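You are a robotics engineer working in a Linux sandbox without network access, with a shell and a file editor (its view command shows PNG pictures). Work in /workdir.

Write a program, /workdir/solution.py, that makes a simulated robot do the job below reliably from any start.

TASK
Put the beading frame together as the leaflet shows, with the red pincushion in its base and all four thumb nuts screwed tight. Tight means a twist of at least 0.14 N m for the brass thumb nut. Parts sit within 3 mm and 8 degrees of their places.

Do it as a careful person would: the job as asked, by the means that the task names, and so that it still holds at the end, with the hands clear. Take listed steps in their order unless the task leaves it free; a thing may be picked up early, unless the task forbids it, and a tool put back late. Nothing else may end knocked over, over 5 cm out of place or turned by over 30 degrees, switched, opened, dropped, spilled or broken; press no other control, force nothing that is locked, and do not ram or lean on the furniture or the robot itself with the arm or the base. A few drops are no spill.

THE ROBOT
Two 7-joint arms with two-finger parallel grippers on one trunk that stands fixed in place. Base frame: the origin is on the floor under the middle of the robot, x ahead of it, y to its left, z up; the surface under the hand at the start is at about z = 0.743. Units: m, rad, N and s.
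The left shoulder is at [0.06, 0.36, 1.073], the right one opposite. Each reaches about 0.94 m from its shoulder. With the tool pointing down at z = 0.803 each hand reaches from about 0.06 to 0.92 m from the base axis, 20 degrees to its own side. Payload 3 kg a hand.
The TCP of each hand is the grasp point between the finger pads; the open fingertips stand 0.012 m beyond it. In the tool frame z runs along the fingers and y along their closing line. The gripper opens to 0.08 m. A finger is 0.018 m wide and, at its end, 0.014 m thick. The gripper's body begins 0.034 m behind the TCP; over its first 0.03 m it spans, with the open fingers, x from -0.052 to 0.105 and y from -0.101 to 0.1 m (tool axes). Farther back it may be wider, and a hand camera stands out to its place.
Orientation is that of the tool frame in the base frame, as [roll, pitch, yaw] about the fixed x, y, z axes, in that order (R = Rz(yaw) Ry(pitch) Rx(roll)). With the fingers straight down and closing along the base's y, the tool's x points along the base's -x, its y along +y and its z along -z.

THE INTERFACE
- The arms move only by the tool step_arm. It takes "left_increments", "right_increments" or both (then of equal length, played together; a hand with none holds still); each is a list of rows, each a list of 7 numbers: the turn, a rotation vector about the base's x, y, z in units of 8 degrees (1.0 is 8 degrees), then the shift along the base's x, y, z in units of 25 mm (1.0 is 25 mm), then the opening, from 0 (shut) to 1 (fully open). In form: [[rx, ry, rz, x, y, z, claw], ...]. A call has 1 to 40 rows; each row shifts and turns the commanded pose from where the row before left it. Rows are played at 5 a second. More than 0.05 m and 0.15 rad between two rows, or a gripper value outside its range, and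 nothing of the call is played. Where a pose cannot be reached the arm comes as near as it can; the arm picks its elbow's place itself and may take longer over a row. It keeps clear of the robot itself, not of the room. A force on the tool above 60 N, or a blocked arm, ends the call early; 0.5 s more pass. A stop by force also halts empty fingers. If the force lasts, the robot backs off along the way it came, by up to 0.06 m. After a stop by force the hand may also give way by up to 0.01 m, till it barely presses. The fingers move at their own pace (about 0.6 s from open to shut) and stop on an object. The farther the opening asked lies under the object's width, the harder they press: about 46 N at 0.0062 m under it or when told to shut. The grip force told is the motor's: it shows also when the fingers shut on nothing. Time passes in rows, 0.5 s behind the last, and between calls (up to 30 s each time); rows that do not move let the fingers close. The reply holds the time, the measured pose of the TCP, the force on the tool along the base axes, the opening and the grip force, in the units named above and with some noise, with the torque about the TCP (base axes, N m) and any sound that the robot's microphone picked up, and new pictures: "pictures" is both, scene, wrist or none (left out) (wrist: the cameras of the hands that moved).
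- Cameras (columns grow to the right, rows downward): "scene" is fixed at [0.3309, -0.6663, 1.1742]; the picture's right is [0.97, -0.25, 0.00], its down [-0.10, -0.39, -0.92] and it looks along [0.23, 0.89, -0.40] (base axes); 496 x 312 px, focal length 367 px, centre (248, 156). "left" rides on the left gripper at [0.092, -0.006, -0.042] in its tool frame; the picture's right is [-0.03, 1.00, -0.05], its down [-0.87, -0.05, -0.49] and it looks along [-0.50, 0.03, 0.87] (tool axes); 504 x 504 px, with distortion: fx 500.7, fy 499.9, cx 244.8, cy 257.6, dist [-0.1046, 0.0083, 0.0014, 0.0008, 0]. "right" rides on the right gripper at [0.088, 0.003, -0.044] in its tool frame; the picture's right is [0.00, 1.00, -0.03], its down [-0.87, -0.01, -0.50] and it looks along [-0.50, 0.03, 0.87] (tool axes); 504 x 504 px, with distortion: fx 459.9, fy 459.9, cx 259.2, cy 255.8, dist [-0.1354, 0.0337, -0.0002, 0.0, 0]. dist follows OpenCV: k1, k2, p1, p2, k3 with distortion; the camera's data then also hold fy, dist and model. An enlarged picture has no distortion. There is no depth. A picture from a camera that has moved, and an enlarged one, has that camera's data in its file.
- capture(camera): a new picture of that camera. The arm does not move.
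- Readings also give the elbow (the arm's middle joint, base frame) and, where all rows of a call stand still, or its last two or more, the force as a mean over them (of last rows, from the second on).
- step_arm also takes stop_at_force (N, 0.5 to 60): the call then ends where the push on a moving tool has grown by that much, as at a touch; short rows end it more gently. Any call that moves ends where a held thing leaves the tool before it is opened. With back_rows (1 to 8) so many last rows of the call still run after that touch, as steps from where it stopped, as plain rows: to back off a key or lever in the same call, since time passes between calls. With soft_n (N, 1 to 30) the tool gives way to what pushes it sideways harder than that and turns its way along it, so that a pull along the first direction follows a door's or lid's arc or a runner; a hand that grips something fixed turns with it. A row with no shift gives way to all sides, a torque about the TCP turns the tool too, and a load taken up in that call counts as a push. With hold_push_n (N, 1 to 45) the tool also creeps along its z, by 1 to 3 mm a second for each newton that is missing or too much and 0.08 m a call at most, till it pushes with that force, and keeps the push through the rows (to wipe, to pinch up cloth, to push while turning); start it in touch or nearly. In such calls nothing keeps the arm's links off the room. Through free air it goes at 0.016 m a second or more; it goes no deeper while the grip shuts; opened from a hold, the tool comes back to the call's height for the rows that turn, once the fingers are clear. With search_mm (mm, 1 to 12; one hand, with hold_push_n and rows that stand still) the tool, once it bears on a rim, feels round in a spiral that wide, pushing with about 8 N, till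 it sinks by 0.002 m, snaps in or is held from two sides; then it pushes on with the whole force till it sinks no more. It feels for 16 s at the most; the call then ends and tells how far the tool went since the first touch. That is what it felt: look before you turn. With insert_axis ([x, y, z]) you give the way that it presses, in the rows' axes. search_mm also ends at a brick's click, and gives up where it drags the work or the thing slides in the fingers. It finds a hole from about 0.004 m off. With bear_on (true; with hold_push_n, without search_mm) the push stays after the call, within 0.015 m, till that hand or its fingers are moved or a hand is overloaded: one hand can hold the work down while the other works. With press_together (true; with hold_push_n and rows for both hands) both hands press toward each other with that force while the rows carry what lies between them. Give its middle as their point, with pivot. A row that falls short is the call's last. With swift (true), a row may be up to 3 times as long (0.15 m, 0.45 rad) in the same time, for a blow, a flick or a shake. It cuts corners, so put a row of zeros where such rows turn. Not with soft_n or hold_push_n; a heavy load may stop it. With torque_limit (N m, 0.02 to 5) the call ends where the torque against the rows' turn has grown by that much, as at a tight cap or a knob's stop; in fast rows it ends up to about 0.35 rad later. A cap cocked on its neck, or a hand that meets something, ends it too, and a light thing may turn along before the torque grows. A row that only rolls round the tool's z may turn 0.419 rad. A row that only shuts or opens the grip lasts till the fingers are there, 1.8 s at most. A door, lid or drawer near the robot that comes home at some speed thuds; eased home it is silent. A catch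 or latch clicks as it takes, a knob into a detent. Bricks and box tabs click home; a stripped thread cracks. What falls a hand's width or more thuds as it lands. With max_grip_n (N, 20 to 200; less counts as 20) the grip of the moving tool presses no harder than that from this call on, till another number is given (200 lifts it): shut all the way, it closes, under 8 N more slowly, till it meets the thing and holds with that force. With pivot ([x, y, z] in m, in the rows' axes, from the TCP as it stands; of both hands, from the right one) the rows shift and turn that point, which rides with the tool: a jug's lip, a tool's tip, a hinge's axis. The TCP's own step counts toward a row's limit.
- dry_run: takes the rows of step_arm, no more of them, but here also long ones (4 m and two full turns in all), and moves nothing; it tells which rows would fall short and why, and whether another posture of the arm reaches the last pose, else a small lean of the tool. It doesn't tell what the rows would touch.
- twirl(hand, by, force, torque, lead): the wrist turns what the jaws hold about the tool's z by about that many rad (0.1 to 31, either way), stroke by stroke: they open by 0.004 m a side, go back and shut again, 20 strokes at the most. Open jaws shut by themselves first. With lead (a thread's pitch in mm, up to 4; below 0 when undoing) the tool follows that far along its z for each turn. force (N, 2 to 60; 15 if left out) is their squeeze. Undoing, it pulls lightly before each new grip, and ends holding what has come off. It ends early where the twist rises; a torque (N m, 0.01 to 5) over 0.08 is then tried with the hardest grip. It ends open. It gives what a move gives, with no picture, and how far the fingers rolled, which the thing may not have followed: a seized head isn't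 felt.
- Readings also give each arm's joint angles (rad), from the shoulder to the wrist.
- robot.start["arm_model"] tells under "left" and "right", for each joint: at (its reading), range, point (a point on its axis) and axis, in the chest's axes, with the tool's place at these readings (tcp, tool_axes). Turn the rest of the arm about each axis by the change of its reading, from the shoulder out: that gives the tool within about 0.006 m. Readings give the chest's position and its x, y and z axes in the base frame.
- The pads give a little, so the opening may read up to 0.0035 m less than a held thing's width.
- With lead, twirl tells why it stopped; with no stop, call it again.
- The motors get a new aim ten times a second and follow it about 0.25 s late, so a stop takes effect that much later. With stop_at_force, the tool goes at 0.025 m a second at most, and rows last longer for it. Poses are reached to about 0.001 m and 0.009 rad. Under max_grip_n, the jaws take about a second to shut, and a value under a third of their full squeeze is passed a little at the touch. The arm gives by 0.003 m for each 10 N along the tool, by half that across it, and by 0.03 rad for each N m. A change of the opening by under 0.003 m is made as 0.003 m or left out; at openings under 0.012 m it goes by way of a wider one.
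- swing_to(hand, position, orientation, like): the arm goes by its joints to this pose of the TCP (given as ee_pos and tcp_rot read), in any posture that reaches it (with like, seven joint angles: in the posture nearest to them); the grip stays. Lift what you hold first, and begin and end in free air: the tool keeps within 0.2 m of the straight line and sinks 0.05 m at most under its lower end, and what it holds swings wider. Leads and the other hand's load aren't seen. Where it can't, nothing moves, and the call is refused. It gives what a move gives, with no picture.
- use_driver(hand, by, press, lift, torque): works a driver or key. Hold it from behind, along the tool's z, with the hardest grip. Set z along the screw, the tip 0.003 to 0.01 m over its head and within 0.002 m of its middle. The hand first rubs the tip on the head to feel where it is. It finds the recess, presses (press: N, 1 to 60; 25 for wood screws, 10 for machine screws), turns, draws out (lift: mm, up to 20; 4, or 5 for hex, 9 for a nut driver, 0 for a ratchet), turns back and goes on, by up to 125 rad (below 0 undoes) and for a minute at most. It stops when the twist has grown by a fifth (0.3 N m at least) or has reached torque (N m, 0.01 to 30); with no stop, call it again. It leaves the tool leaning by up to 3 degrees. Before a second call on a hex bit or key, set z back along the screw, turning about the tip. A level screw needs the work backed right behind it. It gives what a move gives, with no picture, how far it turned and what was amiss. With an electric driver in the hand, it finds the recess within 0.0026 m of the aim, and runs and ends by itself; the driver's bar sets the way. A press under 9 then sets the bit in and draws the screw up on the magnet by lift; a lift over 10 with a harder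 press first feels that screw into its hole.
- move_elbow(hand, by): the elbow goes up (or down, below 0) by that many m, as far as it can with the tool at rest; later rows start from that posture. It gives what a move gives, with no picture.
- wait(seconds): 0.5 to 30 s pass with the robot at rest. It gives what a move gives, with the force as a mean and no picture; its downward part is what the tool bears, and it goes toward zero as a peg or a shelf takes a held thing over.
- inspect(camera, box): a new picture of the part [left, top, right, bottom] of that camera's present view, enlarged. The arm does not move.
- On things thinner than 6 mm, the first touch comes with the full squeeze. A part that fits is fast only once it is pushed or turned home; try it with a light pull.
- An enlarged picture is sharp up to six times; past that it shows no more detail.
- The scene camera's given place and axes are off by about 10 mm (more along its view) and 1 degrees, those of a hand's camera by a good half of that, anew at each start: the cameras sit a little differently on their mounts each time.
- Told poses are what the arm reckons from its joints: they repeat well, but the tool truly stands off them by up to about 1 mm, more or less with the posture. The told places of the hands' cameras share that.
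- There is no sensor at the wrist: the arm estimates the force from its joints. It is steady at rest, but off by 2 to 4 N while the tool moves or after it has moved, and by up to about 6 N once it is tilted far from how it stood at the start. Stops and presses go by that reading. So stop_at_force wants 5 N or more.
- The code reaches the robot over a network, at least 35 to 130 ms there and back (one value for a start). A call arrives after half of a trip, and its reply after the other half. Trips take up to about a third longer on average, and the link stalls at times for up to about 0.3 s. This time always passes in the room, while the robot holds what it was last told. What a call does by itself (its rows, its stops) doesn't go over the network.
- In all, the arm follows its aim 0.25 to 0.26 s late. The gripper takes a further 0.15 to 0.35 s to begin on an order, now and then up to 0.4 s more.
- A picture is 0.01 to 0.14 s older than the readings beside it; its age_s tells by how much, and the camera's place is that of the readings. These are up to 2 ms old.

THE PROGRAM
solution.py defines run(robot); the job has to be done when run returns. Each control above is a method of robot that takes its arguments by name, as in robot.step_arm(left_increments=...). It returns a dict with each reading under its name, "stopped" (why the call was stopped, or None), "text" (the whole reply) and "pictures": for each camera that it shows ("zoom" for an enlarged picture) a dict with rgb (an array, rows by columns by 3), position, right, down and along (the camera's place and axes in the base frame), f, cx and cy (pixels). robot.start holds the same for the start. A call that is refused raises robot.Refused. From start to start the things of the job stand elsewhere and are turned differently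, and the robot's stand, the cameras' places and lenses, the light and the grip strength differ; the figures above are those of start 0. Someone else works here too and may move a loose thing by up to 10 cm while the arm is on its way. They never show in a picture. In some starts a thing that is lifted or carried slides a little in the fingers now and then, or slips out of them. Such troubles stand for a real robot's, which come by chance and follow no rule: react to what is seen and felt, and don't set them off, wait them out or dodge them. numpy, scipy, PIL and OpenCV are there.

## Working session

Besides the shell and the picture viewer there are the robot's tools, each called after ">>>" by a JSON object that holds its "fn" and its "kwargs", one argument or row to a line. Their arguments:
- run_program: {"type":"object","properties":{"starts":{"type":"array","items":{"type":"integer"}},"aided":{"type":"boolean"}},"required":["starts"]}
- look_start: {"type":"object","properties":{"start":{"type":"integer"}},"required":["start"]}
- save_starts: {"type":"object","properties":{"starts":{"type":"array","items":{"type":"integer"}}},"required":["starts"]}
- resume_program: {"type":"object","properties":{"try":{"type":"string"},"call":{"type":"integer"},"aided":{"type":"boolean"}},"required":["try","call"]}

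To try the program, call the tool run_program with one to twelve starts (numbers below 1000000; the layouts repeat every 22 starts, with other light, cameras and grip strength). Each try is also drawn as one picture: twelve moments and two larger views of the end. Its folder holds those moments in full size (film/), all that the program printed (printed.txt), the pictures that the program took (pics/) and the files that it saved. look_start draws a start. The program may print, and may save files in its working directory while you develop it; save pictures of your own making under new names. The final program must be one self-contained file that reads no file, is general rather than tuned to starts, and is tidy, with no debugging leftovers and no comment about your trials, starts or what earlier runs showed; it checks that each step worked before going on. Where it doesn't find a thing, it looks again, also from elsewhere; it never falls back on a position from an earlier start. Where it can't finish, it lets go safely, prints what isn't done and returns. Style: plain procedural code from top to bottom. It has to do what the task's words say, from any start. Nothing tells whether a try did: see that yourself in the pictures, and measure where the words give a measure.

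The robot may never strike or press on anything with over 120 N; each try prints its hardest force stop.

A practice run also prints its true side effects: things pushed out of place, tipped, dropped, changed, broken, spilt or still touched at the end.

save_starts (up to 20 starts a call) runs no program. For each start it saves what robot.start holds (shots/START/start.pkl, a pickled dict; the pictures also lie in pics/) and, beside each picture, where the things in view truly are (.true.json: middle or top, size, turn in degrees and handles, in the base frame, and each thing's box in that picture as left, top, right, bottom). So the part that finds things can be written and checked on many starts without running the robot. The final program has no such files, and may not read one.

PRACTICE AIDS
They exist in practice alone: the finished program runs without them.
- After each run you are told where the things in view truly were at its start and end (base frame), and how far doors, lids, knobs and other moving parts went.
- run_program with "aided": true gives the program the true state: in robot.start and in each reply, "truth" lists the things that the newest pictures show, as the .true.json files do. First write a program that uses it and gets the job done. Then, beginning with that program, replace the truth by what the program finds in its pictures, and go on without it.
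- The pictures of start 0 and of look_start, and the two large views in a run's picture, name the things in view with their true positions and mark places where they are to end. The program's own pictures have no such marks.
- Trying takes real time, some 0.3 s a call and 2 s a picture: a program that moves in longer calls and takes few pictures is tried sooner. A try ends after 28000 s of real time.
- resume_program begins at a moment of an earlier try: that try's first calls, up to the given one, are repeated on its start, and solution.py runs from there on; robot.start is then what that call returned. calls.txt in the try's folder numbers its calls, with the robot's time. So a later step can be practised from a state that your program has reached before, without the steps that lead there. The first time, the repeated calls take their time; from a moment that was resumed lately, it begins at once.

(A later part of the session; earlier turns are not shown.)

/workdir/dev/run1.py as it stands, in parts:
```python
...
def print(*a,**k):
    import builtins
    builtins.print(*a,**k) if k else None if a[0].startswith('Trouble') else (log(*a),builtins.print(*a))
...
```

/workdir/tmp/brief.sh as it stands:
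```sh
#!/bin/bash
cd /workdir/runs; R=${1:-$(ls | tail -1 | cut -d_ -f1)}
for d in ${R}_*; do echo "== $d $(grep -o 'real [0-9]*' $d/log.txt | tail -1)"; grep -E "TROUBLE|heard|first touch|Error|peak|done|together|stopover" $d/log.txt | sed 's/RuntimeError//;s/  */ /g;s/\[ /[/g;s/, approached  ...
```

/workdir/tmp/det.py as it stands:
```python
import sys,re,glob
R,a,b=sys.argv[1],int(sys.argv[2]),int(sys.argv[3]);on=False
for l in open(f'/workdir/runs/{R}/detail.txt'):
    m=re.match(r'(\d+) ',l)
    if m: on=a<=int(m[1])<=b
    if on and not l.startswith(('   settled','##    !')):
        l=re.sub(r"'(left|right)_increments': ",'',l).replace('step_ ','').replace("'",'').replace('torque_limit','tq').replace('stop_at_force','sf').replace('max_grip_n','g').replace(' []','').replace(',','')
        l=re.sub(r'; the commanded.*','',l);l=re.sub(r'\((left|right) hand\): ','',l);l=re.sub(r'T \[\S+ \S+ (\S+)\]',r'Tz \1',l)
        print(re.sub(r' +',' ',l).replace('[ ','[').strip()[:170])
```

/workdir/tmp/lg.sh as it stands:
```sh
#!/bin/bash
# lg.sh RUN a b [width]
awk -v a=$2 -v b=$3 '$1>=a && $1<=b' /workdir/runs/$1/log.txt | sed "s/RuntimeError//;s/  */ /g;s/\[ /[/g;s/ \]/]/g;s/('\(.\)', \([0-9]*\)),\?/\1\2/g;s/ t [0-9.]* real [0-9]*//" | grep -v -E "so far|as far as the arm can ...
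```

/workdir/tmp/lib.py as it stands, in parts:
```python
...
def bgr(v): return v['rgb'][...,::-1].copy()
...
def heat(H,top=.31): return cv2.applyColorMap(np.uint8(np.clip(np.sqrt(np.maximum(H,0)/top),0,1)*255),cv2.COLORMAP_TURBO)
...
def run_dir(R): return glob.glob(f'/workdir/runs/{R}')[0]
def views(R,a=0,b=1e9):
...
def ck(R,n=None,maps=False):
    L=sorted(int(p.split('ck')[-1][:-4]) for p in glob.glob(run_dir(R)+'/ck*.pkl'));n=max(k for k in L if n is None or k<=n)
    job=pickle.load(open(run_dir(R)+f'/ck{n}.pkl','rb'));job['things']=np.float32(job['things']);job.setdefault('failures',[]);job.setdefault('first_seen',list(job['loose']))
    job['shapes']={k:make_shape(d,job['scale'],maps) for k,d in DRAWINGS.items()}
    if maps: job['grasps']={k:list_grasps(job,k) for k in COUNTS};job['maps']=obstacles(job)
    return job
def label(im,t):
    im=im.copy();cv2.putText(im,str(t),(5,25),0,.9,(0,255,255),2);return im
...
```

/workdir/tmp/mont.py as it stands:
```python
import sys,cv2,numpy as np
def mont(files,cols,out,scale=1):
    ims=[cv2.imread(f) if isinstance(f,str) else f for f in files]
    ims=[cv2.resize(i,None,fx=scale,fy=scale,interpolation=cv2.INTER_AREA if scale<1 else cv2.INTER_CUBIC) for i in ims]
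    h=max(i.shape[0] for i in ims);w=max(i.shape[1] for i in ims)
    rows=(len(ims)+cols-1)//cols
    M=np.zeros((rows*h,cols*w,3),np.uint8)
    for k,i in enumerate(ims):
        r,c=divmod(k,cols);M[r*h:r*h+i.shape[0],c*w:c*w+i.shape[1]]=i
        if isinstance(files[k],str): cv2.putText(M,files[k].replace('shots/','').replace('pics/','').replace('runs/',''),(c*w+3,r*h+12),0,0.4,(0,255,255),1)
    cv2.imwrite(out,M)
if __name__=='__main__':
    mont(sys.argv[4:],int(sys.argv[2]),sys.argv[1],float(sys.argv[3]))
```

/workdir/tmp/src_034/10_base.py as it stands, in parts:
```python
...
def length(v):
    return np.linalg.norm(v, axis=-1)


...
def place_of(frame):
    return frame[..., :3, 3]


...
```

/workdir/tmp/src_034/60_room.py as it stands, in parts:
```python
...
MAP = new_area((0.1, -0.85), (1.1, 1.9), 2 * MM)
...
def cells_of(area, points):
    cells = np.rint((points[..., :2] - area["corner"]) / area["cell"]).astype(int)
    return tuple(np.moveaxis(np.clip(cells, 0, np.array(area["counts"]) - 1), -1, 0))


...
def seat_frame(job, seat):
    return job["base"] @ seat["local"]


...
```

>>> {"fn": "run_program", "kwargs": {
  "starts": [133,142,147,154,156,160,165,171],
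  "aided": true
}}

```text
start 133: the program ran to its end; ended at 1922 s after 1197 calls; force stops 0; side effects: none; picture: runs/034_start133/film.png
truly, at the start (base frame, m): red pincushion middle [0.405, -0.04, 0.76], turned -99.0 degrees; frame leg middle [0.702, 0.084, 0.793], turned 3.0 degrees; frame leg middle [0.715, 0.03, 0.793], turned 104.0 degrees; frame leg middle [0.648, 0.071, 0.793], turned -80.0 degrees; frame leg middle [0.661, 0.016, 0.793], turned -75.0 degrees; side slat middle [0.587, 0.436, 0.761], turned 128.0 degrees; taped roller middle [0.534, 0.53, 0.767], turned -145.0 degrees; side slat middle [0.558, 0.492, 0.761], turned 118.0 degrees; taped roller middle [0.507, 0.564, 0.767], turned 37.0 degrees; brass thumb nut middle [0.498, 0.189, 0.743], turned -111.0 degrees; brass thumb nut middle [0.557, -0.153, 0.743], turned -4.0 degrees; brass thumb nut middle [0.744, -0.046, 0.743], turned -110.0 degrees; brass thumb nut middle [0.522, 0.133, 0.743], turned -9.0 degrees; bar board middle [0.553, 0.503, 0.746], turned -53.0 degrees; beading frame base middle [0.648, 0.24, 0.749], turned -79.0 degrees; leg block middle [0.646, 0.041, 0.746], turned -76.0 degrees
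truly, at the end (base frame, m): red pincushion middle [0.648, 0.239, 0.771], turned -154.0 degrees; frame leg middle [0.694, 0.345, 0.799], turned -173.0 degrees; frame leg middle [0.73, 0.159, 0.799], turned 7.0 degrees; frame leg middle [0.602, 0.135, 0.799], turned -172.0 degrees; side slat middle [0.63, 0.332, 0.827], turned 101.0 degrees; taped roller middle [0.585, 0.228, 0.838], turned 101.0 degrees; side slat middle [0.666, 0.148, 0.827], turned 101.0 degrees; taped roller middle [0.711, 0.253, 0.838], turned 101.0 degrees; brass thumb nut middle [0.602, 0.135, 0.851], turned -169.0 degrees; brass thumb nut middle [0.567, 0.321, 0.851], turned -39.0 degrees; brass thumb nut middle [0.694, 0.345, 0.851], turned 115.0 degrees; brass thumb nut middle [0.73, 0.159, 0.851], turned -141.0 degrees
The frame is together and its four nuts are tight.

start 142: the program ran to its end; ended at 2045 s after 1288 calls; force stops 0; side effects: none; picture: runs/034_start142/film.png
truly, at the start (base frame, m): red pincushion middle [0.51, 0.117, 0.759], turned -63.0 degrees; frame leg middle [0.796, -0.039, 0.792], turned -72.0 degrees; frame leg middle [0.803, -0.093, 0.792], turned -163.0 degrees; frame leg middle [0.742, -0.046, 0.792], turned -166.0 degrees; frame leg middle [0.749, -0.1, 0.792], turned 97.0 degrees; side slat middle [0.502, 0.318, 0.76], turned 78.0 degrees; taped roller middle [0.521, 0.427, 0.768], turned -173.0 degrees; side slat middle [0.527, 0.373, 0.762], turned -89.0 degrees; taped roller middle [0.502, 0.467, 0.768], turned 8.0 degrees; brass thumb nut middle [0.826, 0.099, 0.743], turned -176.0 degrees; brass thumb nut middle [0.643, -0.329, 0.743], turned 108.0 degrees; brass thumb nut middle [0.587, -0.191, 0.743], turned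 -44.0 degrees; brass thumb nut middle [0.71, -0.202, 0.748], turned 151.0 degrees; bar board middle [0.512, 0.395, 0.747], turned -82.0 degrees; glue bottle middle [0.745, 0.437, 0.823], turned 31.0 degrees; beading frame base middle [0.673, 0.131, 0.749], turned -75.0 degrees
truly, at the end (base frame, m): red pincushion middle [0.675, 0.136, 0.77], turned -47.0 degrees; frame leg middle [0.702, 0.027, 0.797], turned -114.0 degrees; frame leg middle [0.65, 0.245, 0.797], turned -112.0 degrees; frame leg middle [0.768, 0.2, 0.797], turned 66.0 degrees; frame leg middle [0.583, 0.072, 0.797], turned 157.0 degrees; side slat middle [0.708, 0.222, 0.825], turned 69.0 degrees; taped roller middle [0.735, 0.114, 0.836], turned 69.0 degrees; side slat middle [0.644, 0.05, 0.825], turned -111.0 degrees; taped roller middle [0.617, 0.159, 0.836], turned -111.0 degrees; brass thumb nut middle [0.768, 0.2, 0.848], turned 151.0 degrees; brass thumb nut middle [0.702, 0.027, 0.848], turned 93.0 degrees; brass thumb nut middle [0.65, 0.245, 0.848], turned 3.0 degrees; brass thumb nut middle [0.583, 0.072, 0.848], turned 70.0 degrees
The frame is together and its four nuts are tight.

start 147: the program ran to its end; ended at 2017 s after 1285 calls; force stops 0; side effects: none; picture: runs/034_start147/film.png
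truly, at the start (base frame, m): red pincushion middle [0.398, 0.117, 0.76], turned 44.0 degrees; frame leg middle [0.653, 0.093, 0.791], turned -61.0 degrees; frame leg middle [0.668, 0.043, 0.791], turned 27.0 degrees; frame leg middle [0.603, 0.078, 0.791], turned 103.0 degrees; frame leg middle [0.618, 0.028, 0.791], turned -172.0 degrees; side slat middle [0.572, 0.505, 0.764], turned 105.0 degrees; taped roller middle [0.548, 0.591, 0.77], turned -170.0 degrees; side slat middle [0.557, 0.544, 0.764], turned -70.0 degrees; taped roller middle [0.539, 0.638, 0.77], turned 10.0 degrees; brass thumb nut middle [0.431, 0.196, 0.744], turned 82.0 degrees; brass thumb nut middle [0.768, -0.072, 0.744], turned 96.0 degrees; brass thumb nut middle [0.584, -0.155, 0.75], turned 99.0 degrees; brass thumb nut middle [0.421, -0.032, 0.744], turned 82.0 degrees; glue bottle middle [0.334, 0.477, 0.825], turned 38.0 degrees; leg block middle [0.603, 0.05, 0.747], turned -73.0 degrees; nut board middle [0.649, -0.092, 0.743], turned -84.0 degrees
truly, at the end (base frame, m): red pincushion middle [0.689, 0.324, 0.77], turned 44.0 degrees; frame leg middle [0.584, 0.306, 0.796], turned 41.0 degrees; frame leg middle [0.795, 0.341, 0.796], turned -137.0 degrees; frame leg middle [0.667, 0.219, 0.796], turned -49.0 degrees; frame leg middle [0.711, 0.428, 0.796], turned 132.0 degrees; side slat middle [0.753, 0.385, 0.822], turned 44.0 degrees; taped roller middle [0.648, 0.367, 0.832], turned 44.0 degrees; side slat middle [0.626, 0.263, 0.822], turned -137.0 degrees; taped roller middle [0.731, 0.28, 0.832], turned -137.0 degrees; brass thumb nut middle [0.584, 0.306, 0.845], turned 110.0 degrees; brass thumb nut middle [0.795, 0.341, 0.85], turned 104.0 degrees; brass thumb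 nut middle [0.667, 0.219, 0.845], turned 113.0 degrees; beading frame base middle [0.689, 0.324, 0.75], turned -136.0 degrees; leaflet middle [0.932, 0.223, 0.864], turned -84.0 degrees; spray bottle middle [0.79, 0.639, 0.873], turned 78.0 degrees; bar board middle [0.553, 0.566, 0.749], turned -80.0 degrees

start 154: the program ran to its end; ended at 2071 s after 1293 calls; force stops 0; side effects: none; picture: runs/034_start154/film.png
truly, at the start (base frame, m): red pincushion middle [0.76, -0.07, 0.766], turned 88.0 degrees; frame leg middle [0.702, -0.054, 0.796], turned 71.0 degrees; frame leg middle [0.685, -0.103, 0.796], turned 157.0 degrees; frame leg middle [0.652, -0.037, 0.796], turned 174.0 degrees; frame leg middle [0.635, -0.086, 0.796], turned 71.0 degrees; side slat middle [0.535, 0.36, 0.767], turned 92.0 degrees; taped roller middle [0.552, 0.452, 0.772], turned -174.0 degrees; side slat middle [0.551, 0.411, 0.767], turned 95.0 degrees; taped roller middle [0.544, 0.505, 0.772], turned 4.0 degrees; brass thumb nut middle [0.48, 0.132, 0.75], turned -179.0 degrees; brass thumb nut middle [0.535, -0.239, 0.75], turned 47.0 degrees; brass thumb nut middle [0.478, -0.137, 0.75], turned -8.0 degrees; brass thumb nut middle [0.706, -0.192, 0.759], turned 176.0 degrees; leg block middle [0.636, -0.059, 0.753], turned -109.0 degrees; nut board middle [0.655, -0.215, 0.748], turned -93.0 degrees; spray bottle middle [0.895, -0.238, 0.878], turned -68.0 degrees
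truly, at the end (base frame, m): red pincushion middle [0.624, 0.155, 0.776], turned 146.0 degrees; frame leg middle [0.541, 0.087, 0.802], turned 160.0 degrees; frame leg middle [0.657, 0.052, 0.802], turned -108.0 degrees; frame leg middle [0.707, 0.222, 0.802], turned 70.0 degrees; side slat middle [0.6, 0.07, 0.828], turned 74.0 degrees; taped roller middle [0.682, 0.137, 0.838], turned -107.0 degrees; side slat middle [0.65, 0.239, 0.828], turned 74.0 degrees; taped roller middle [0.567, 0.172, 0.838], turned 74.0 degrees; brass thumb nut middle [0.657, 0.052, 0.851], turned -82.0 degrees; brass thumb nut middle [0.707, 0.222, 0.851], turned 2.0 degrees; brass thumb nut middle [0.541, 0.087, 0.851], turned 155.0 degrees
The frame is together and its four nuts are tight.

start 156: the program ran to its end; ended at 2226 s after 1329 calls; force stops 0; side effects: none; picture: runs/034_start156/film.png
truly, at the start (base frame, m): red pincushion middle [0.514, -0.284, 0.757], turned 91.0 degrees; frame leg middle [0.697, -0.159, 0.79], turned 87.0 degrees; frame leg middle [0.695, -0.215, 0.79], turned -107.0 degrees; frame leg middle [0.642, -0.157, 0.79], turned -93.0 degrees; frame leg middle [0.639, -0.213, 0.79], turned -97.0 degrees; side slat middle [0.568, 0.21, 0.757], turned 111.0 degrees; taped roller middle [0.56, 0.315, 0.763], turned -163.0 degrees; side slat middle [0.555, 0.266, 0.757], turned 113.0 degrees; taped roller middle [0.546, 0.362, 0.763], turned 17.0 degrees; brass thumb nut middle [0.492, -0.082, 0.74], turned 163.0 degrees; brass thumb nut middle [0.671, -0.418, 0.74], turned 166.0 degrees; brass thumb nut middle [0.626, -0.354, 0.75], turned 2.0 degrees; brass thumb nut middle [0.758, -0.231, 0.74], turned 142.0 degrees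; bar board middle [0.568, 0.29, 0.743], turned -73.0 degrees; beading frame base middle [0.683, 0.012, 0.746], turned -90.0 degrees; nut board middle [0.623, -0.312, 0.738], turned -101.0 degrees
truly, at the end (base frame, m): red pincushion middle [0.682, 0.012, 0.768], turned -12.0 degrees; frame leg middle [0.619, 0.107, 0.796], turned 176.0 degrees; frame leg middle [0.617, -0.082, 0.796], turned -4.0 degrees; frame leg middle [0.748, 0.106, 0.796], turned -93.0 degrees; frame leg middle [0.746, -0.083, 0.796], turned -4.0 degrees; side slat middle [0.681, -0.082, 0.823], turned 89.0 degrees; taped roller middle [0.619, 0.013, 0.834], turned 90.0 degrees; side slat middle [0.684, 0.107, 0.823], turned 89.0 degrees; taped roller middle [0.747, 0.011, 0.834], turned 89.0 degrees; brass thumb nut middle [0.748, 0.106, 0.848], turned 78.0 degrees; brass thumb nut middle [0.617, -0.082, 0.848], turned -70.0 degrees; brass thumb nut middle [0.619, 0.107, 0.848], turned 141.0 degrees; brass thumb nut middle [0.746, -0.083, 0.848], turned -100.0 degrees
The frame is together and its four nuts are tight.

start 160: the program ran to its end; ended at 1948 s after 1209 calls; force stops 0; side effects: none; picture: runs/034_start160/film.png
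truly, at the start (base frame, m): red pincushion middle [0.839, -0.294, 0.758], turned -132.0 degrees; frame leg middle [0.737, -0.12, 0.79], turned 99.0 degrees; frame leg middle [0.746, -0.175, 0.79], turned -90.0 degrees; frame leg middle [0.682, -0.129, 0.79], turned 99.0 degrees; frame leg middle [0.691, -0.184, 0.79], turned 99.0 degrees; side slat middle [0.619, 0.226, 0.76], turned -71.0 degrees; taped roller middle [0.603, 0.323, 0.766], turned 16.0 degrees; side slat middle [0.587, 0.263, 0.76], turned 117.0 degrees; taped roller middle [0.571, 0.364, 0.766], turned 19.0 degrees; brass thumb nut middle [0.55, -0.104, 0.741], turned -55.0 degrees; brass thumb nut middle [0.747, -0.325, 0.746], turned 88.0 degrees; brass thumb nut middle [0.786, -0.371, 0.741], turned 40.0 degrees; brass thumb nut middle [0.601, -0.251, 0.741], turned 115.0 degrees; bar board middle [0.595, 0.294, 0.744], turned -71.0 degrees; leg block middle [0.678, -0.158, 0.744], turned -81.0 degrees; nut board middle [0.678, -0.335, 0.739], turned -90.0 degrees
truly, at the end (base frame, m): red pincushion middle [0.665, 0.057, 0.768], turned 161.0 degrees; frame leg middle [0.615, -0.046, 0.796], turned 5.0 degrees; frame leg middle [0.715, 0.16, 0.796], turned -85.0 degrees; frame leg middle [0.743, -0.027, 0.796], turned -82.0 degrees; side slat middle [0.68, -0.036, 0.824], turned -82.0 degrees; taped roller middle [0.729, 0.067, 0.835], turned -81.0 degrees; side slat middle [0.651, 0.151, 0.824], turned 98.0 degrees; taped roller middle [0.602, 0.048, 0.835], turned -82.0 degrees; brass thumb nut middle [0.715, 0.16, 0.848], turned -178.0 degrees; brass thumb nut middle [0.615, -0.046, 0.848], turned 85.0 degrees; brass thumb nut middle [0.743, -0.027, 0.848], turned 110.0 degrees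; brass thumb nut middle [0.588, 0.141, 0.848], turned 94.0 degrees
The frame is together and its four nuts are tight.

start 165: the program ran to its end; ended at 1705 s after 1050 calls; force stops 0; side effects: none; picture: runs/034_start165/film.png
truly, at the start (base frame, m): red pincushion middle [0.477, 0.146, 0.767], turned 154.0 degrees; frame leg middle [0.735, 0.076, 0.799], turned 84.0 degrees; frame leg middle [0.736, 0.023, 0.799], turned 89.0 degrees; frame leg middle [0.682, 0.075, 0.799], turned 91.0 degrees; frame leg middle [0.683, 0.022, 0.799], turned -92.0 degrees; side slat middle [0.54, 0.484, 0.769], turned 95.0 degrees; taped roller middle [0.549, 0.585, 0.775], turned 2.0 degrees; side slat middle [0.564, 0.541, 0.769], turned 93.0 degrees; taped roller middle [0.559, 0.634, 0.775], turned 179.0 degrees; brass thumb nut middle [0.526, -0.092, 0.751], turned -180.0 degrees; brass thumb nut middle [0.747, -0.071, 0.751], turned 81.0 degrees; brass thumb nut middle [0.84, -0.104, 0.751], turned 21.0 degrees; brass thumb nut middle [0.476, 0.048, 0.751], turned 77.0 degrees; bar board middle [0.552, 0.559, 0.755], turned -82.0 degrees; beading frame base middle [0.585, 0.258, 0.757], turned -77.0 degrees; nut board middle [0.636, -0.097, 0.75], turned -72.0 degrees
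truly, at the end (base frame, m): red pincushion middle [0.586, 0.259, 0.778], turned -139.0 degrees; frame leg middle [0.625, 0.36, 0.804], turned 11.0 degrees; frame leg middle [0.666, 0.185, 0.804], turned -170.0 degrees; frame leg middle [0.547, 0.157, 0.804], turned -169.0 degrees; frame leg middle [0.505, 0.332, 0.804], turned 9.0 degrees; side slat middle [0.565, 0.346, 0.831], turned 103.0 degrees; taped roller middle [0.645, 0.272, 0.841], turned -76.0 degrees; side slat middle [0.607, 0.172, 0.831], turned 103.0 degrees; taped roller middle [0.526, 0.245, 0.841], turned 103.0 degrees; brass thumb nut middle [0.625, 0.36, 0.854], turned 18.0 degrees; brass thumb nut middle [0.547, 0.157, 0.854], turned 165.0 degrees; brass thumb nut middle [0.666, 0.185, 0.854], turned -72.0 degrees; brass thumb nut middle [0.505, 0.332, 0.854], turned -6.0 degrees
The frame is together and its four nuts are tight.

start 171: the program ran to its end; ended at 2236 s after 1387 calls; force stops 0; side effects: none; picture: runs/034_start171/film.png
truly, at the start (base frame, m): 
truly, at the end (base frame, m): red pincushion middle [0.722, 0.057, 0.782], turned -89.0 degrees; frame leg middle [0.752, -0.048, 0.809], turned 160.0 degrees; frame leg middle [0.635, -0.009, 0.809], turned 70.0 degrees; frame leg middle [0.808, 0.123, 0.809], turned -112.0 degrees; frame leg middle [0.691, 0.162, 0.809], turned -21.0 degrees; side slat middle [0.694, -0.028, 0.835], turned -108.0 degrees; taped roller middle [0.78, 0.038, 0.846], turned -108.0 degrees; side slat middle [0.749, 0.142, 0.835], turned 72.0 degrees; taped roller middle [0.663, 0.076, 0.846], turned 72.0 degrees; brass thumb nut middle [0.691, 0.162, 0.858], turned -98.0 degrees; brass thumb nut middle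 [0.752, -0.048, 0.858], turned 112.0 degrees; brass thumb nut middle [0.635, -0.009, 0.858], turned 121.0 degrees; brass thumb nut middle [0.808, 0.123, 0.858], turned 97.0 degrees
The frame is together and its four nuts are tight.
```

```bash
cd /workdir; tmp/brief.sh 034; for s in 142 147 154; do echo == $s; grep -E "  nut |stock|TROUBLE" runs/034_start$s/log.txt | sed 's/  */ /g;s/\[ /[/g;s/\[(.*//' | cut -c1-210; done
```

```text
== 034_start133 real 2588
1197 The frame is together and its four nuts are tight.
1197 peak MB 280 cpu 97
== 034_start142 real 2171
179 TAKE nut left [825.4 99. 749.1] cost 4.0 tilt 15 open 39 stopover
763 TROUBLE ('the frame is not where it was')
838 TROUBLE ('the frame is not where it was')
970 TROUBLE ('the frame is not where it was')
1130 TROUBLE ('the frame is not where it was')
1280 TROUBLE ('the frame is not where it was')
1288 The frame is together and its four nuts are tight.
1288 peak MB 281 cpu 126
== 034_start147 real 2206
648 TROUBLE ('the frame is not where it was')
771 TROUBLE ('the nut has moved')
1129 TAKE nut right [767.4 -74. 752.8] cost 15.5 tilt 15 open 38 stopover
1205 TROUBLE ('there is no room to turn the nut')
1213 TROUBLE ('there is no room to turn the nut')
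1221 TROUBLE ('there is no room to turn the nut')
1229 TROUBLE ('there is no room to turn the nut')
1237 TROUBLE ('there is no room to turn the nut')
1245 TROUBLE ('there is no room to turn the nut')
1253 TROUBLE ('there is no room to turn the nut')
1261 TROUBLE ('there is no room to turn the nut')
1269 TROUBLE ('there is no room to turn the nut')
1277 TROUBLE ('there is no room to turn the nut')
1285 TROUBLE ('there is no room to turn the nut')
: there is no room to turn the nut
 if _TR['bad']>=13: raise KeyError('too many')
KeyError: 'too many'
1285 peak MB 285 cpu 133
== 034_start154 real 2213
857 TROUBLE ('the nut left the fingers')
885 TROUBLE ('the nut lies otherwise than it seemed')
1020 TAKE nut right [501.5 -250.4 759. ] cost 10.6 tilt 30 open 38 stopover
1068 ! heard: thud
1068 TROUBLE ('the nut left the fingers')
1093 TROUBLE ('the nut lies otherwise than it seemed')
1106 TAKE nut right [404.7 -91.5 759. ] cost 10.3 tilt 30 open 38 stopover
1293 The frame is together and its four nuts are tight.
1293 peak MB 280 cpu 160
== 034_start156 real 2537
165 ! the left tool went since the first touch: [-0.0017, 0.0008, -0.0142]
1329 The frame is together and its four nuts are tight.
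1329 peak MB 280 cpu 87
== 034_start160 real 2291
1209 The frame is together and its four nuts are tight.
1209 peak MB 280 cpu 90
== 034_start165 real 1911
805 TROUBLE ('the nut has moved')
1050 The frame is together and its four nuts are tight.
1050 peak MB 283 cpu 102
== 034_start171 real 2573
521 TROUBLE ('the roller lies otherwise than it seemed')
637 TROUBLE ('the roller cannot be brought to its place')
1387 The frame is together and its four nuts are tight.
1387 peak MB 366 cpu 107
== 142
123 stock [672.2 130.3 761.2] 0.9755 
676 nut left [-0.4 -0.1 0. ] gap 5.2 turned 3.7 tilt 0 t 944.5 real 823
763 stock [655. 136.3 761.2] 0.9755 
763 TROUBLE RuntimeError('the frame is not where it was')
769 nut left [0. 0.4 0.2] gap -0.2 turned 36.6 tilt 0 L4.2:-4 L4.2:0 L4.2:2 L4.2:4 L4.2:2 L4.2:-1 L4.2:1 0 L1.6:1 22 24 24 t 1108.9 real 1049
838 stock [634.8 145.9 761.2] 0.9755 
838 TROUBLE RuntimeError('the frame is not where it was')
844 nut right [0.1 0.5 0.4] gap 5.6 turned 1.6 tilt 0 t 1236.1 real 1150
970 stock [663.6 133.7 761.2] 0.9755 
970 TROUBLE RuntimeError('the frame is not where it was')
976 nut right [-0.1 -0.2 0.4] gap 0.3 turned 41.9 tilt 0 L4.2:0 L4.2:11 L4.2:-10 L4.2:2 L4.2:-2 L4.2:0 L4.2:-2 0 L4.0:-2 -3 L0.1:0 13 13 21 20 15 26 18 6 30 16 25 t 1477.0 real 1529
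1034 nut left [-0.5 -0.7 -0.1] gap 5.3 turned 3.7 tilt 0 t 1576.9 real 1636
1130 stock [651.8 125.7 761.2] 0.9755 
1130 TROUBLE RuntimeError('the frame is not where it was')
1136 nut left [0.2 0.2 -0.2] gap 0.3 turned 36.6 tilt 0 L4.2:-1 L4.2:-1 L4.2:-9 L4.2:5 L4.2:0 L4.2:-5 L4.2:1 2 L1.6:0 22 24 27 t 1763.0 real 1867
1190 nut right [-0.3 0.3 0.7] gap 5.2 turned 3.7 tilt 0 t 1852.4 real 1943
1280 stock [675.9 136.7 761.2] 0.9755 []
1280 TROUBLE RuntimeError('the frame is not where it was')
1286 nut right [-0.1 -0.9 1.2] gap 0.2 turned 37.7 tilt 0 L4.2:6 L4.2:-6 L4.2:-5 L4.2:-1 L4.2:9 L4.2:2 L4.2:1 1 L1.7:-1 13 23 17 24 28 t 2035.8 real 2171
== 147
130 stock [581.1 287.7 761.6] 0.9260 
648 stock [688.6 323. 761.6] 0.9260 
648 TROUBLE RuntimeError('the frame is not where it was')
656 nut left [0.4 -0.3 0.2] gap 5.7 turned 0.5 tilt 0 t 931.9 real 827
746 nut left [-0.2 0.1 -0.4] gap 0.3 turned 41.2 tilt 0 L4.2:-17 L4.2:-5 L4.2:2 L4.2:-8 L4.2:4 L4.2:-11 L4.2:1 2 L4.2:3 0 L3.2:7 21 14 17 28 22 37 t 1100.2 real 1108
771 stock [688.6 323. 761.6] 0.9260 
771 TROUBLE RuntimeError('the nut has moved')
816 nut left [0.1 0.7 -0.2] gap 5.4 turned 3.7 tilt 0 t 1217.7 real 1209
894 nut left [0.3 0.5 -0.6] gap 0.9 turned 40.5 tilt 0 L4.2:5 L4.2:7 L4.2:0 L4.2:10 L4.2:-25 L4.2:0 L4.2:4 1 L4.2:-2 0 L0.8:19 27 23 29 t 1363.0 real 1476
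945 nut left [0.7 -0.2 -0.1] gap 5.8 turned 1.6 tilt 15 t 1443.0 real 1560
1114 nut left [0.9 -0.3 -0. ] gap 0.5 turned 41.4 tilt 15 L1.6:-8 L1.6:-8 L1.6:-5 L1.6:5 L1.6:0 L1.6:-7 L1.6:0 L1.6:-5 L1.6:-4 L1.6:-4 L1.6:0 L1.6:0 L1.6:7 L1.6:-8 L1.6:1 L1.6:3 L1.6:1 L0.7:-1 L1.6:-9 -2 L1.6:1
1205 nut left [0.9 -0.4 -0.3] gap 5.8 turned 0.0 tilt 30 t 1931.7 real 2161
1205 TROUBLE RuntimeError('there is no room to turn the nut')
1213 nut left [0.8 -0.5 -0.2] gap 5.8 turned 0.0 tilt 30 t 1940.0 real 2166
1213 TROUBLE RuntimeError('there is no room to turn the nut')
1221 nut left [0.8 -0.7 0.2] gap 5.7 turned 0.0 tilt 30 t 1948.2 real 2170
1221 TROUBLE RuntimeError('there is no room to turn the nut')
1229 nut left [1.1 -0.3 -0.3] gap 5.8 turned 0.0 tilt 30 t 1956.8 real 2175
1229 TROUBLE RuntimeError('there is no room to turn the nut')
1237 nut left [0.7 -0.5 -0.1] gap 5.7 turned 0.0 tilt 30 t 1965.2 real 2179
1237 TROUBLE RuntimeError('there is no room to turn the nut')
1245 nut left [1. -0.6 -0.2] gap 5.7 turned 0.0 tilt 30 t 1975.0 real 2184
1245 TROUBLE RuntimeError('there is no room to turn the nut')
1253 nut left [1. -0.5 -0.4] gap 5.8 turned 0.0 tilt 30 t 1983.5 real 2188
1253 TROUBLE RuntimeError('there is no room to turn the nut')
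1261 nut left [1.3 -0.3 -0.4] gap 5.8 turned 0.0 tilt 30 t 1991.9 real 2192
1261 TROUBLE RuntimeError('there is no room to turn the nut')
1269 nut left [0.9 -0.5 -0.1] gap 5.7 turned 0.0 tilt 30 t 2000.2 real 2197
1269 TROUBLE RuntimeError('there is no room to turn the nut')
1277 nut left [1. -0.5 -0.2] gap 5.8 turned 0.0 tilt 30 t 2008.6 real 2202
1277 TROUBLE RuntimeError('there is no room to turn the nut')
1285 nut left [1.1 -0.4 -0.4] gap 5.8 turned 0.0 tilt 30 t 2017.0 real 2206
1285 TROUBLE RuntimeError('there is no room to turn the nut')
== 154
126 stock [623.4 154.8 768. ] 0.9309 
634 nut right [0.3 0. -0.2] gap 4.5 turned 3.7 tilt 0 t 881.5 real 772
706 nut right [0.1 0. -0.8] gap 0.5 turned 36.0 tilt 0 L4.2:2 L4.2:3 L4.2:-3 L4.2:1 L4.2:-5 L4.2:2 L4.2:13 11 25 11 15 33 27 t 1003.0 real 992
758 nut left [0.2 -0.1 -0.2] gap 4.6 turned 3.7 tilt 0 t 1094.4 real 1079
840 nut left [0.5 -0.2 0. ] gap -0.2 turned 37.0 tilt 0 L4.2:1 L4.2:2 L4.2:-1 L4.2:1 L4.2:1 L4.2:-1 L4.2:14 9 17 20 22 18 28 17 29 t 1233.9 real 1294
857 TROUBLE RuntimeError('the nut left the fingers')
872 stock [623.4 154.8 768. ] 0.9309 
885 TROUBLE RuntimeError('the nut lies otherwise than it seemed')
940 nut right [0.3 -0. -0.2] gap 4.2 turned 3.7 tilt 0 t 1440.1 real 1484
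1010 nut right [0.6 -0.1 0.3] gap -0.1 turned 35.5 tilt 0 L4.2:0 L4.2:1 L4.2:5 L4.2:4 L4.2:3 L4.2:1 L4.2:-10 15 14 32 24 26 t 1564.0 real 1700
1068 TROUBLE RuntimeError('the nut left the fingers')
1083 stock [623.7 154.9 768. ] 0.9309 
1093 TROUBLE RuntimeError('the nut lies otherwise than it seemed')
1182 nut left [-0.1 -0.2 -1.3] gap 5.3 turned 1.0 tilt 0 t 1884.2 real 1923
1291 nut left [0.2 -0.1 0.1] gap -0.6 turned 38.5 tilt 0 L4.2:7 L4.2:23 L4.2:11 L4.2:0 L4.2:1 L4.2:0 L4.2:15 2 L1.5:0 4 L1.1:1 10 11 12 10 28 26 15 19 23 t 2066.1 real 2213
```

```bash
cd /workdir && tmp/lg.sh 034_start147 590 660 150; cd tmp; python det.py 034_start147 622 638 | cut -c1-260
```

```text
598 examine nut [1.4 1.3 3.3] tilt 88 0.51
598 TAKE nut left [577.8 -156.7 750.8] cost 5.0 tilt 43 open 38 
608 hold [0.1 -0.1 -0.1] [-0. 0. 0.] 0.50 w 0.0229
614 seat [664.1 220.4 844.1] [0.1 -0.3 0.1] [0. 0. 0.] 0.58 0.59 tilt 45
619 hold [-0. -0.2 -0.] [0. 0. 0.] 0.60 w 0.0229
626 lower [0.3 -0.1 0.] [0.3 -0.1 0.4]
627 started 0.5
648 stock [688.6 323. 761.6] 0.9260 [n78 n78 n74]
648 TROUBLE ('the frame is not where it was')
656 nut left [0.4 -0.3 0.2] gap 5.7 turned 0.5 tilt 0
622 866.7 l {1 sf: 8} [665.4 223. 860.5] F [-1.3 -0.5 -1.2] Tz 0.22 w 0.0229
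623 867.5 l {1 sf: 8} [665.4 223. 860.6] F [-1.4 -0.5 -1.3] Tz 0.23 w 0.0229
624 868.3 l {1 sf: 8} [664.3 223.2 861.7] F [-1.8 -0.5 -1.4] Tz 0.17 w 0.0229
625 869.2 l {1 sf: 8} [665.5 223.3 860.5] F [-1.8 0.1 -1.8] Tz 0.11 w 0.0229
626 870.4 l {1 sf: 8} [665.4 223.2 856.9] F [-1.0 -1.0 -0.1] Tz 0.14 w 0.0229 ["stopped in row 1 the force on the tool changed by as much as was asked
## lower [0.3 -0.1 0. ] [0.3 -0.1 0.4]
627 874.6 l {18 g: 20} [665.5 219.4 856.9] F [0.6 0.7 1.0] Tz 0.47 w 0.0231
## started 0.5
628 876.2 l {1} [665.3 219.2 856.9] F [-0.4 -1.0 -2.1] Tz 0.01 w 0.0332
629 877.9 l {5} [665.3 218.6 915.3] F [-0.8 -0.8 -2.5] Tz -0.13 w 0.0332
630 886.6 l {40} [705.8 218.1 944.2] F [0.0 0.6 -2.5] Tz -0.04 w 0.0332
631 888.6 l {7} [712.7 218.8 948.6] F [0.2 0.3 -1.5] Tz 0.07 w 0.0332
634 891.4 l {3} [643.8 233.3 918.8] F [0.2 -0.3 -1.7] Tz 0.0 w 0.0332
637 896.0 l {12} [401.1 177.3 1216.6] F [-1.4 0.2 -1.6] Tz 0.02 w 0.0332
```

```bash
cd /workdir/tmp && cat > q22.py <<'E'
from lib import *
R='034_start147';job=ck(R,1205,True);seat=[s for s in job['seats'] if not s['done']][0];f=seat_frame(job,seat);print(place_of(f),job['wall'])
H=np.maximum(job['things'],job['maps']['parts'])-job['table'];im=heat(H);c=cells_of(MAP,place_of(f));cv2.circle(im,(int(c[1]),int(c[0])),55,(255,255,255),1)
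im=im[::-1,::-1][20:470,100:700]
L=sorted(glob.glob(run_dir(R)+'/film/*'));print(L)
b=cv2.imread(L[-1]);b=cv2.resize(b,(int(450*b.shape[1]/b.shape[0]),450))
cv2.imwrite('a.png',np.hstack([im,b]))
E
python q22.py | cut -c1-400
```

```text
[0.794 0.341 0.844] (array([0.54 , 0.878, 0.737]), array([-0.07 ,  0.998,  0.   ]))
['/workdir/runs/034_start147/film/00_0s.png', '/workdir/runs/034_start147/film/01_48s.png', '/workdir/runs/034_start147/film/02_99s.png', '/workdir/runs/034_start147/film/03_176s.png', '/workdir/runs/034_start147/film/04_314s.png', '/workdir/runs/034_start147/film/05_485s.png', '/workdir/runs/034_start147/film/06_700s.png', '/workdir/runs/034_start147/film/07_870s.png', '/workdir/runs/034_start147
```

View /workdir/tmp/a.png

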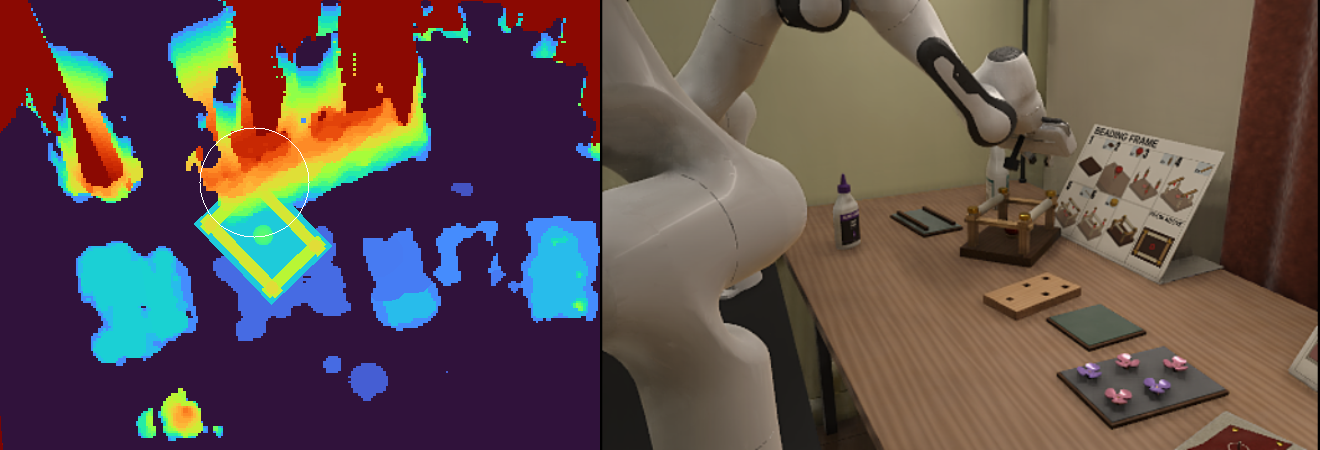

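```bash
cd /workdir/tmp && cat > q23.py <<'E'
from lib import *
R='034_start147';V=views(R,0,780);last={}
for n,v in V.items():
    for t in v['truth'] or []:
        if t['name'] in('leaflet','beading frame base','red pincushion'):
            k=t['name'];x=(t['centre'],t.get('turn',t.get('yaw')))
            if k not in last or length(np.subtract(last[k][0],x[0]))>.002: print(n,k,x,{a:b for a,b in t.items() if 'turn' in a});last[k]=x
I=[label(cv2.resize(bgr(V[n]),(330,330)),n) for n in V if 612<n<650][:8]
cv2.imwrite('a.png',np.vstack([np.hstack(I[k:k+4]) for k in range(0,8,4)]))
E
python q23.py | cut -c1-200; grep -E "^6(29|3[0-9]) " ../runs/034_start147/detail.txt | cut -c1-250; sed -n '629,632p' ../runs/034_start147/calls.txt | cut -c1-400
```

```text
13 red pincushion ([0.398, 0.117, 0.76], 44.0) {}
19 leaflet ([0.856, 0.233, 0.864], -68.0) {}
19 beading frame base ([0.582, 0.288, 0.75], -73.0) {}
149 red pincushion ([0.398, 0.117, 0.82], 44.0) {}
152 red pincushion ([0.582, 0.228, 0.809], 47.0) {}
155 red pincushion ([0.649, 0.326, 0.837], 47.0) {}
159 red pincushion ([0.581, 0.288, 0.808], 47.0) {}
168 red pincushion ([0.581, 0.289, 0.77], 107.0) {}
633 red pincushion ([0.689, 0.324, 0.77], 45.0) {}
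633 beading frame base ([0.689, 0.323, 0.75], -136.0) {}
633 leaflet ([0.932, 0.223, 0.864], -84.0) {}
629 877.9 step_ l {'left_increments': 5} [665.3 218.6 915.3] F [-0.8, -0.8, -2.5] T [0.12, 0.04, -0.13] w 0.0332 []
630 886.6 step_ l {'left_increments': 40} [705.8 218.1 944.2] F [0.0, 0.6, -2.5] T [-0.24, 0.07, -0.04] w 0.0332 []
631 888.6 step_ l {'left_increments': 7} [712.7 218.8 948.6] F [0.2, 0.3, -1.5] T [-0.05, 0.13, 0.07] w 0.0332 []
634 891.4 step_ l {'left_increments': 3} [643.8 233.3 918.8] F [0.2, -0.3, -1.7] T [0.19, -0.07, 0.0] w 0.0332 []
637 896.0 step_ l {'left_increments': 12} [ 401.1  177.3 1216.6] F [-1.4, 0.2, -1.6] T [-0.18, 0.0, 0.02] w 0.0332 []
629 877.9 s step_arm
630 886.6 s step_arm
631 888.6 s step_arm
632 890.0 s wait
```

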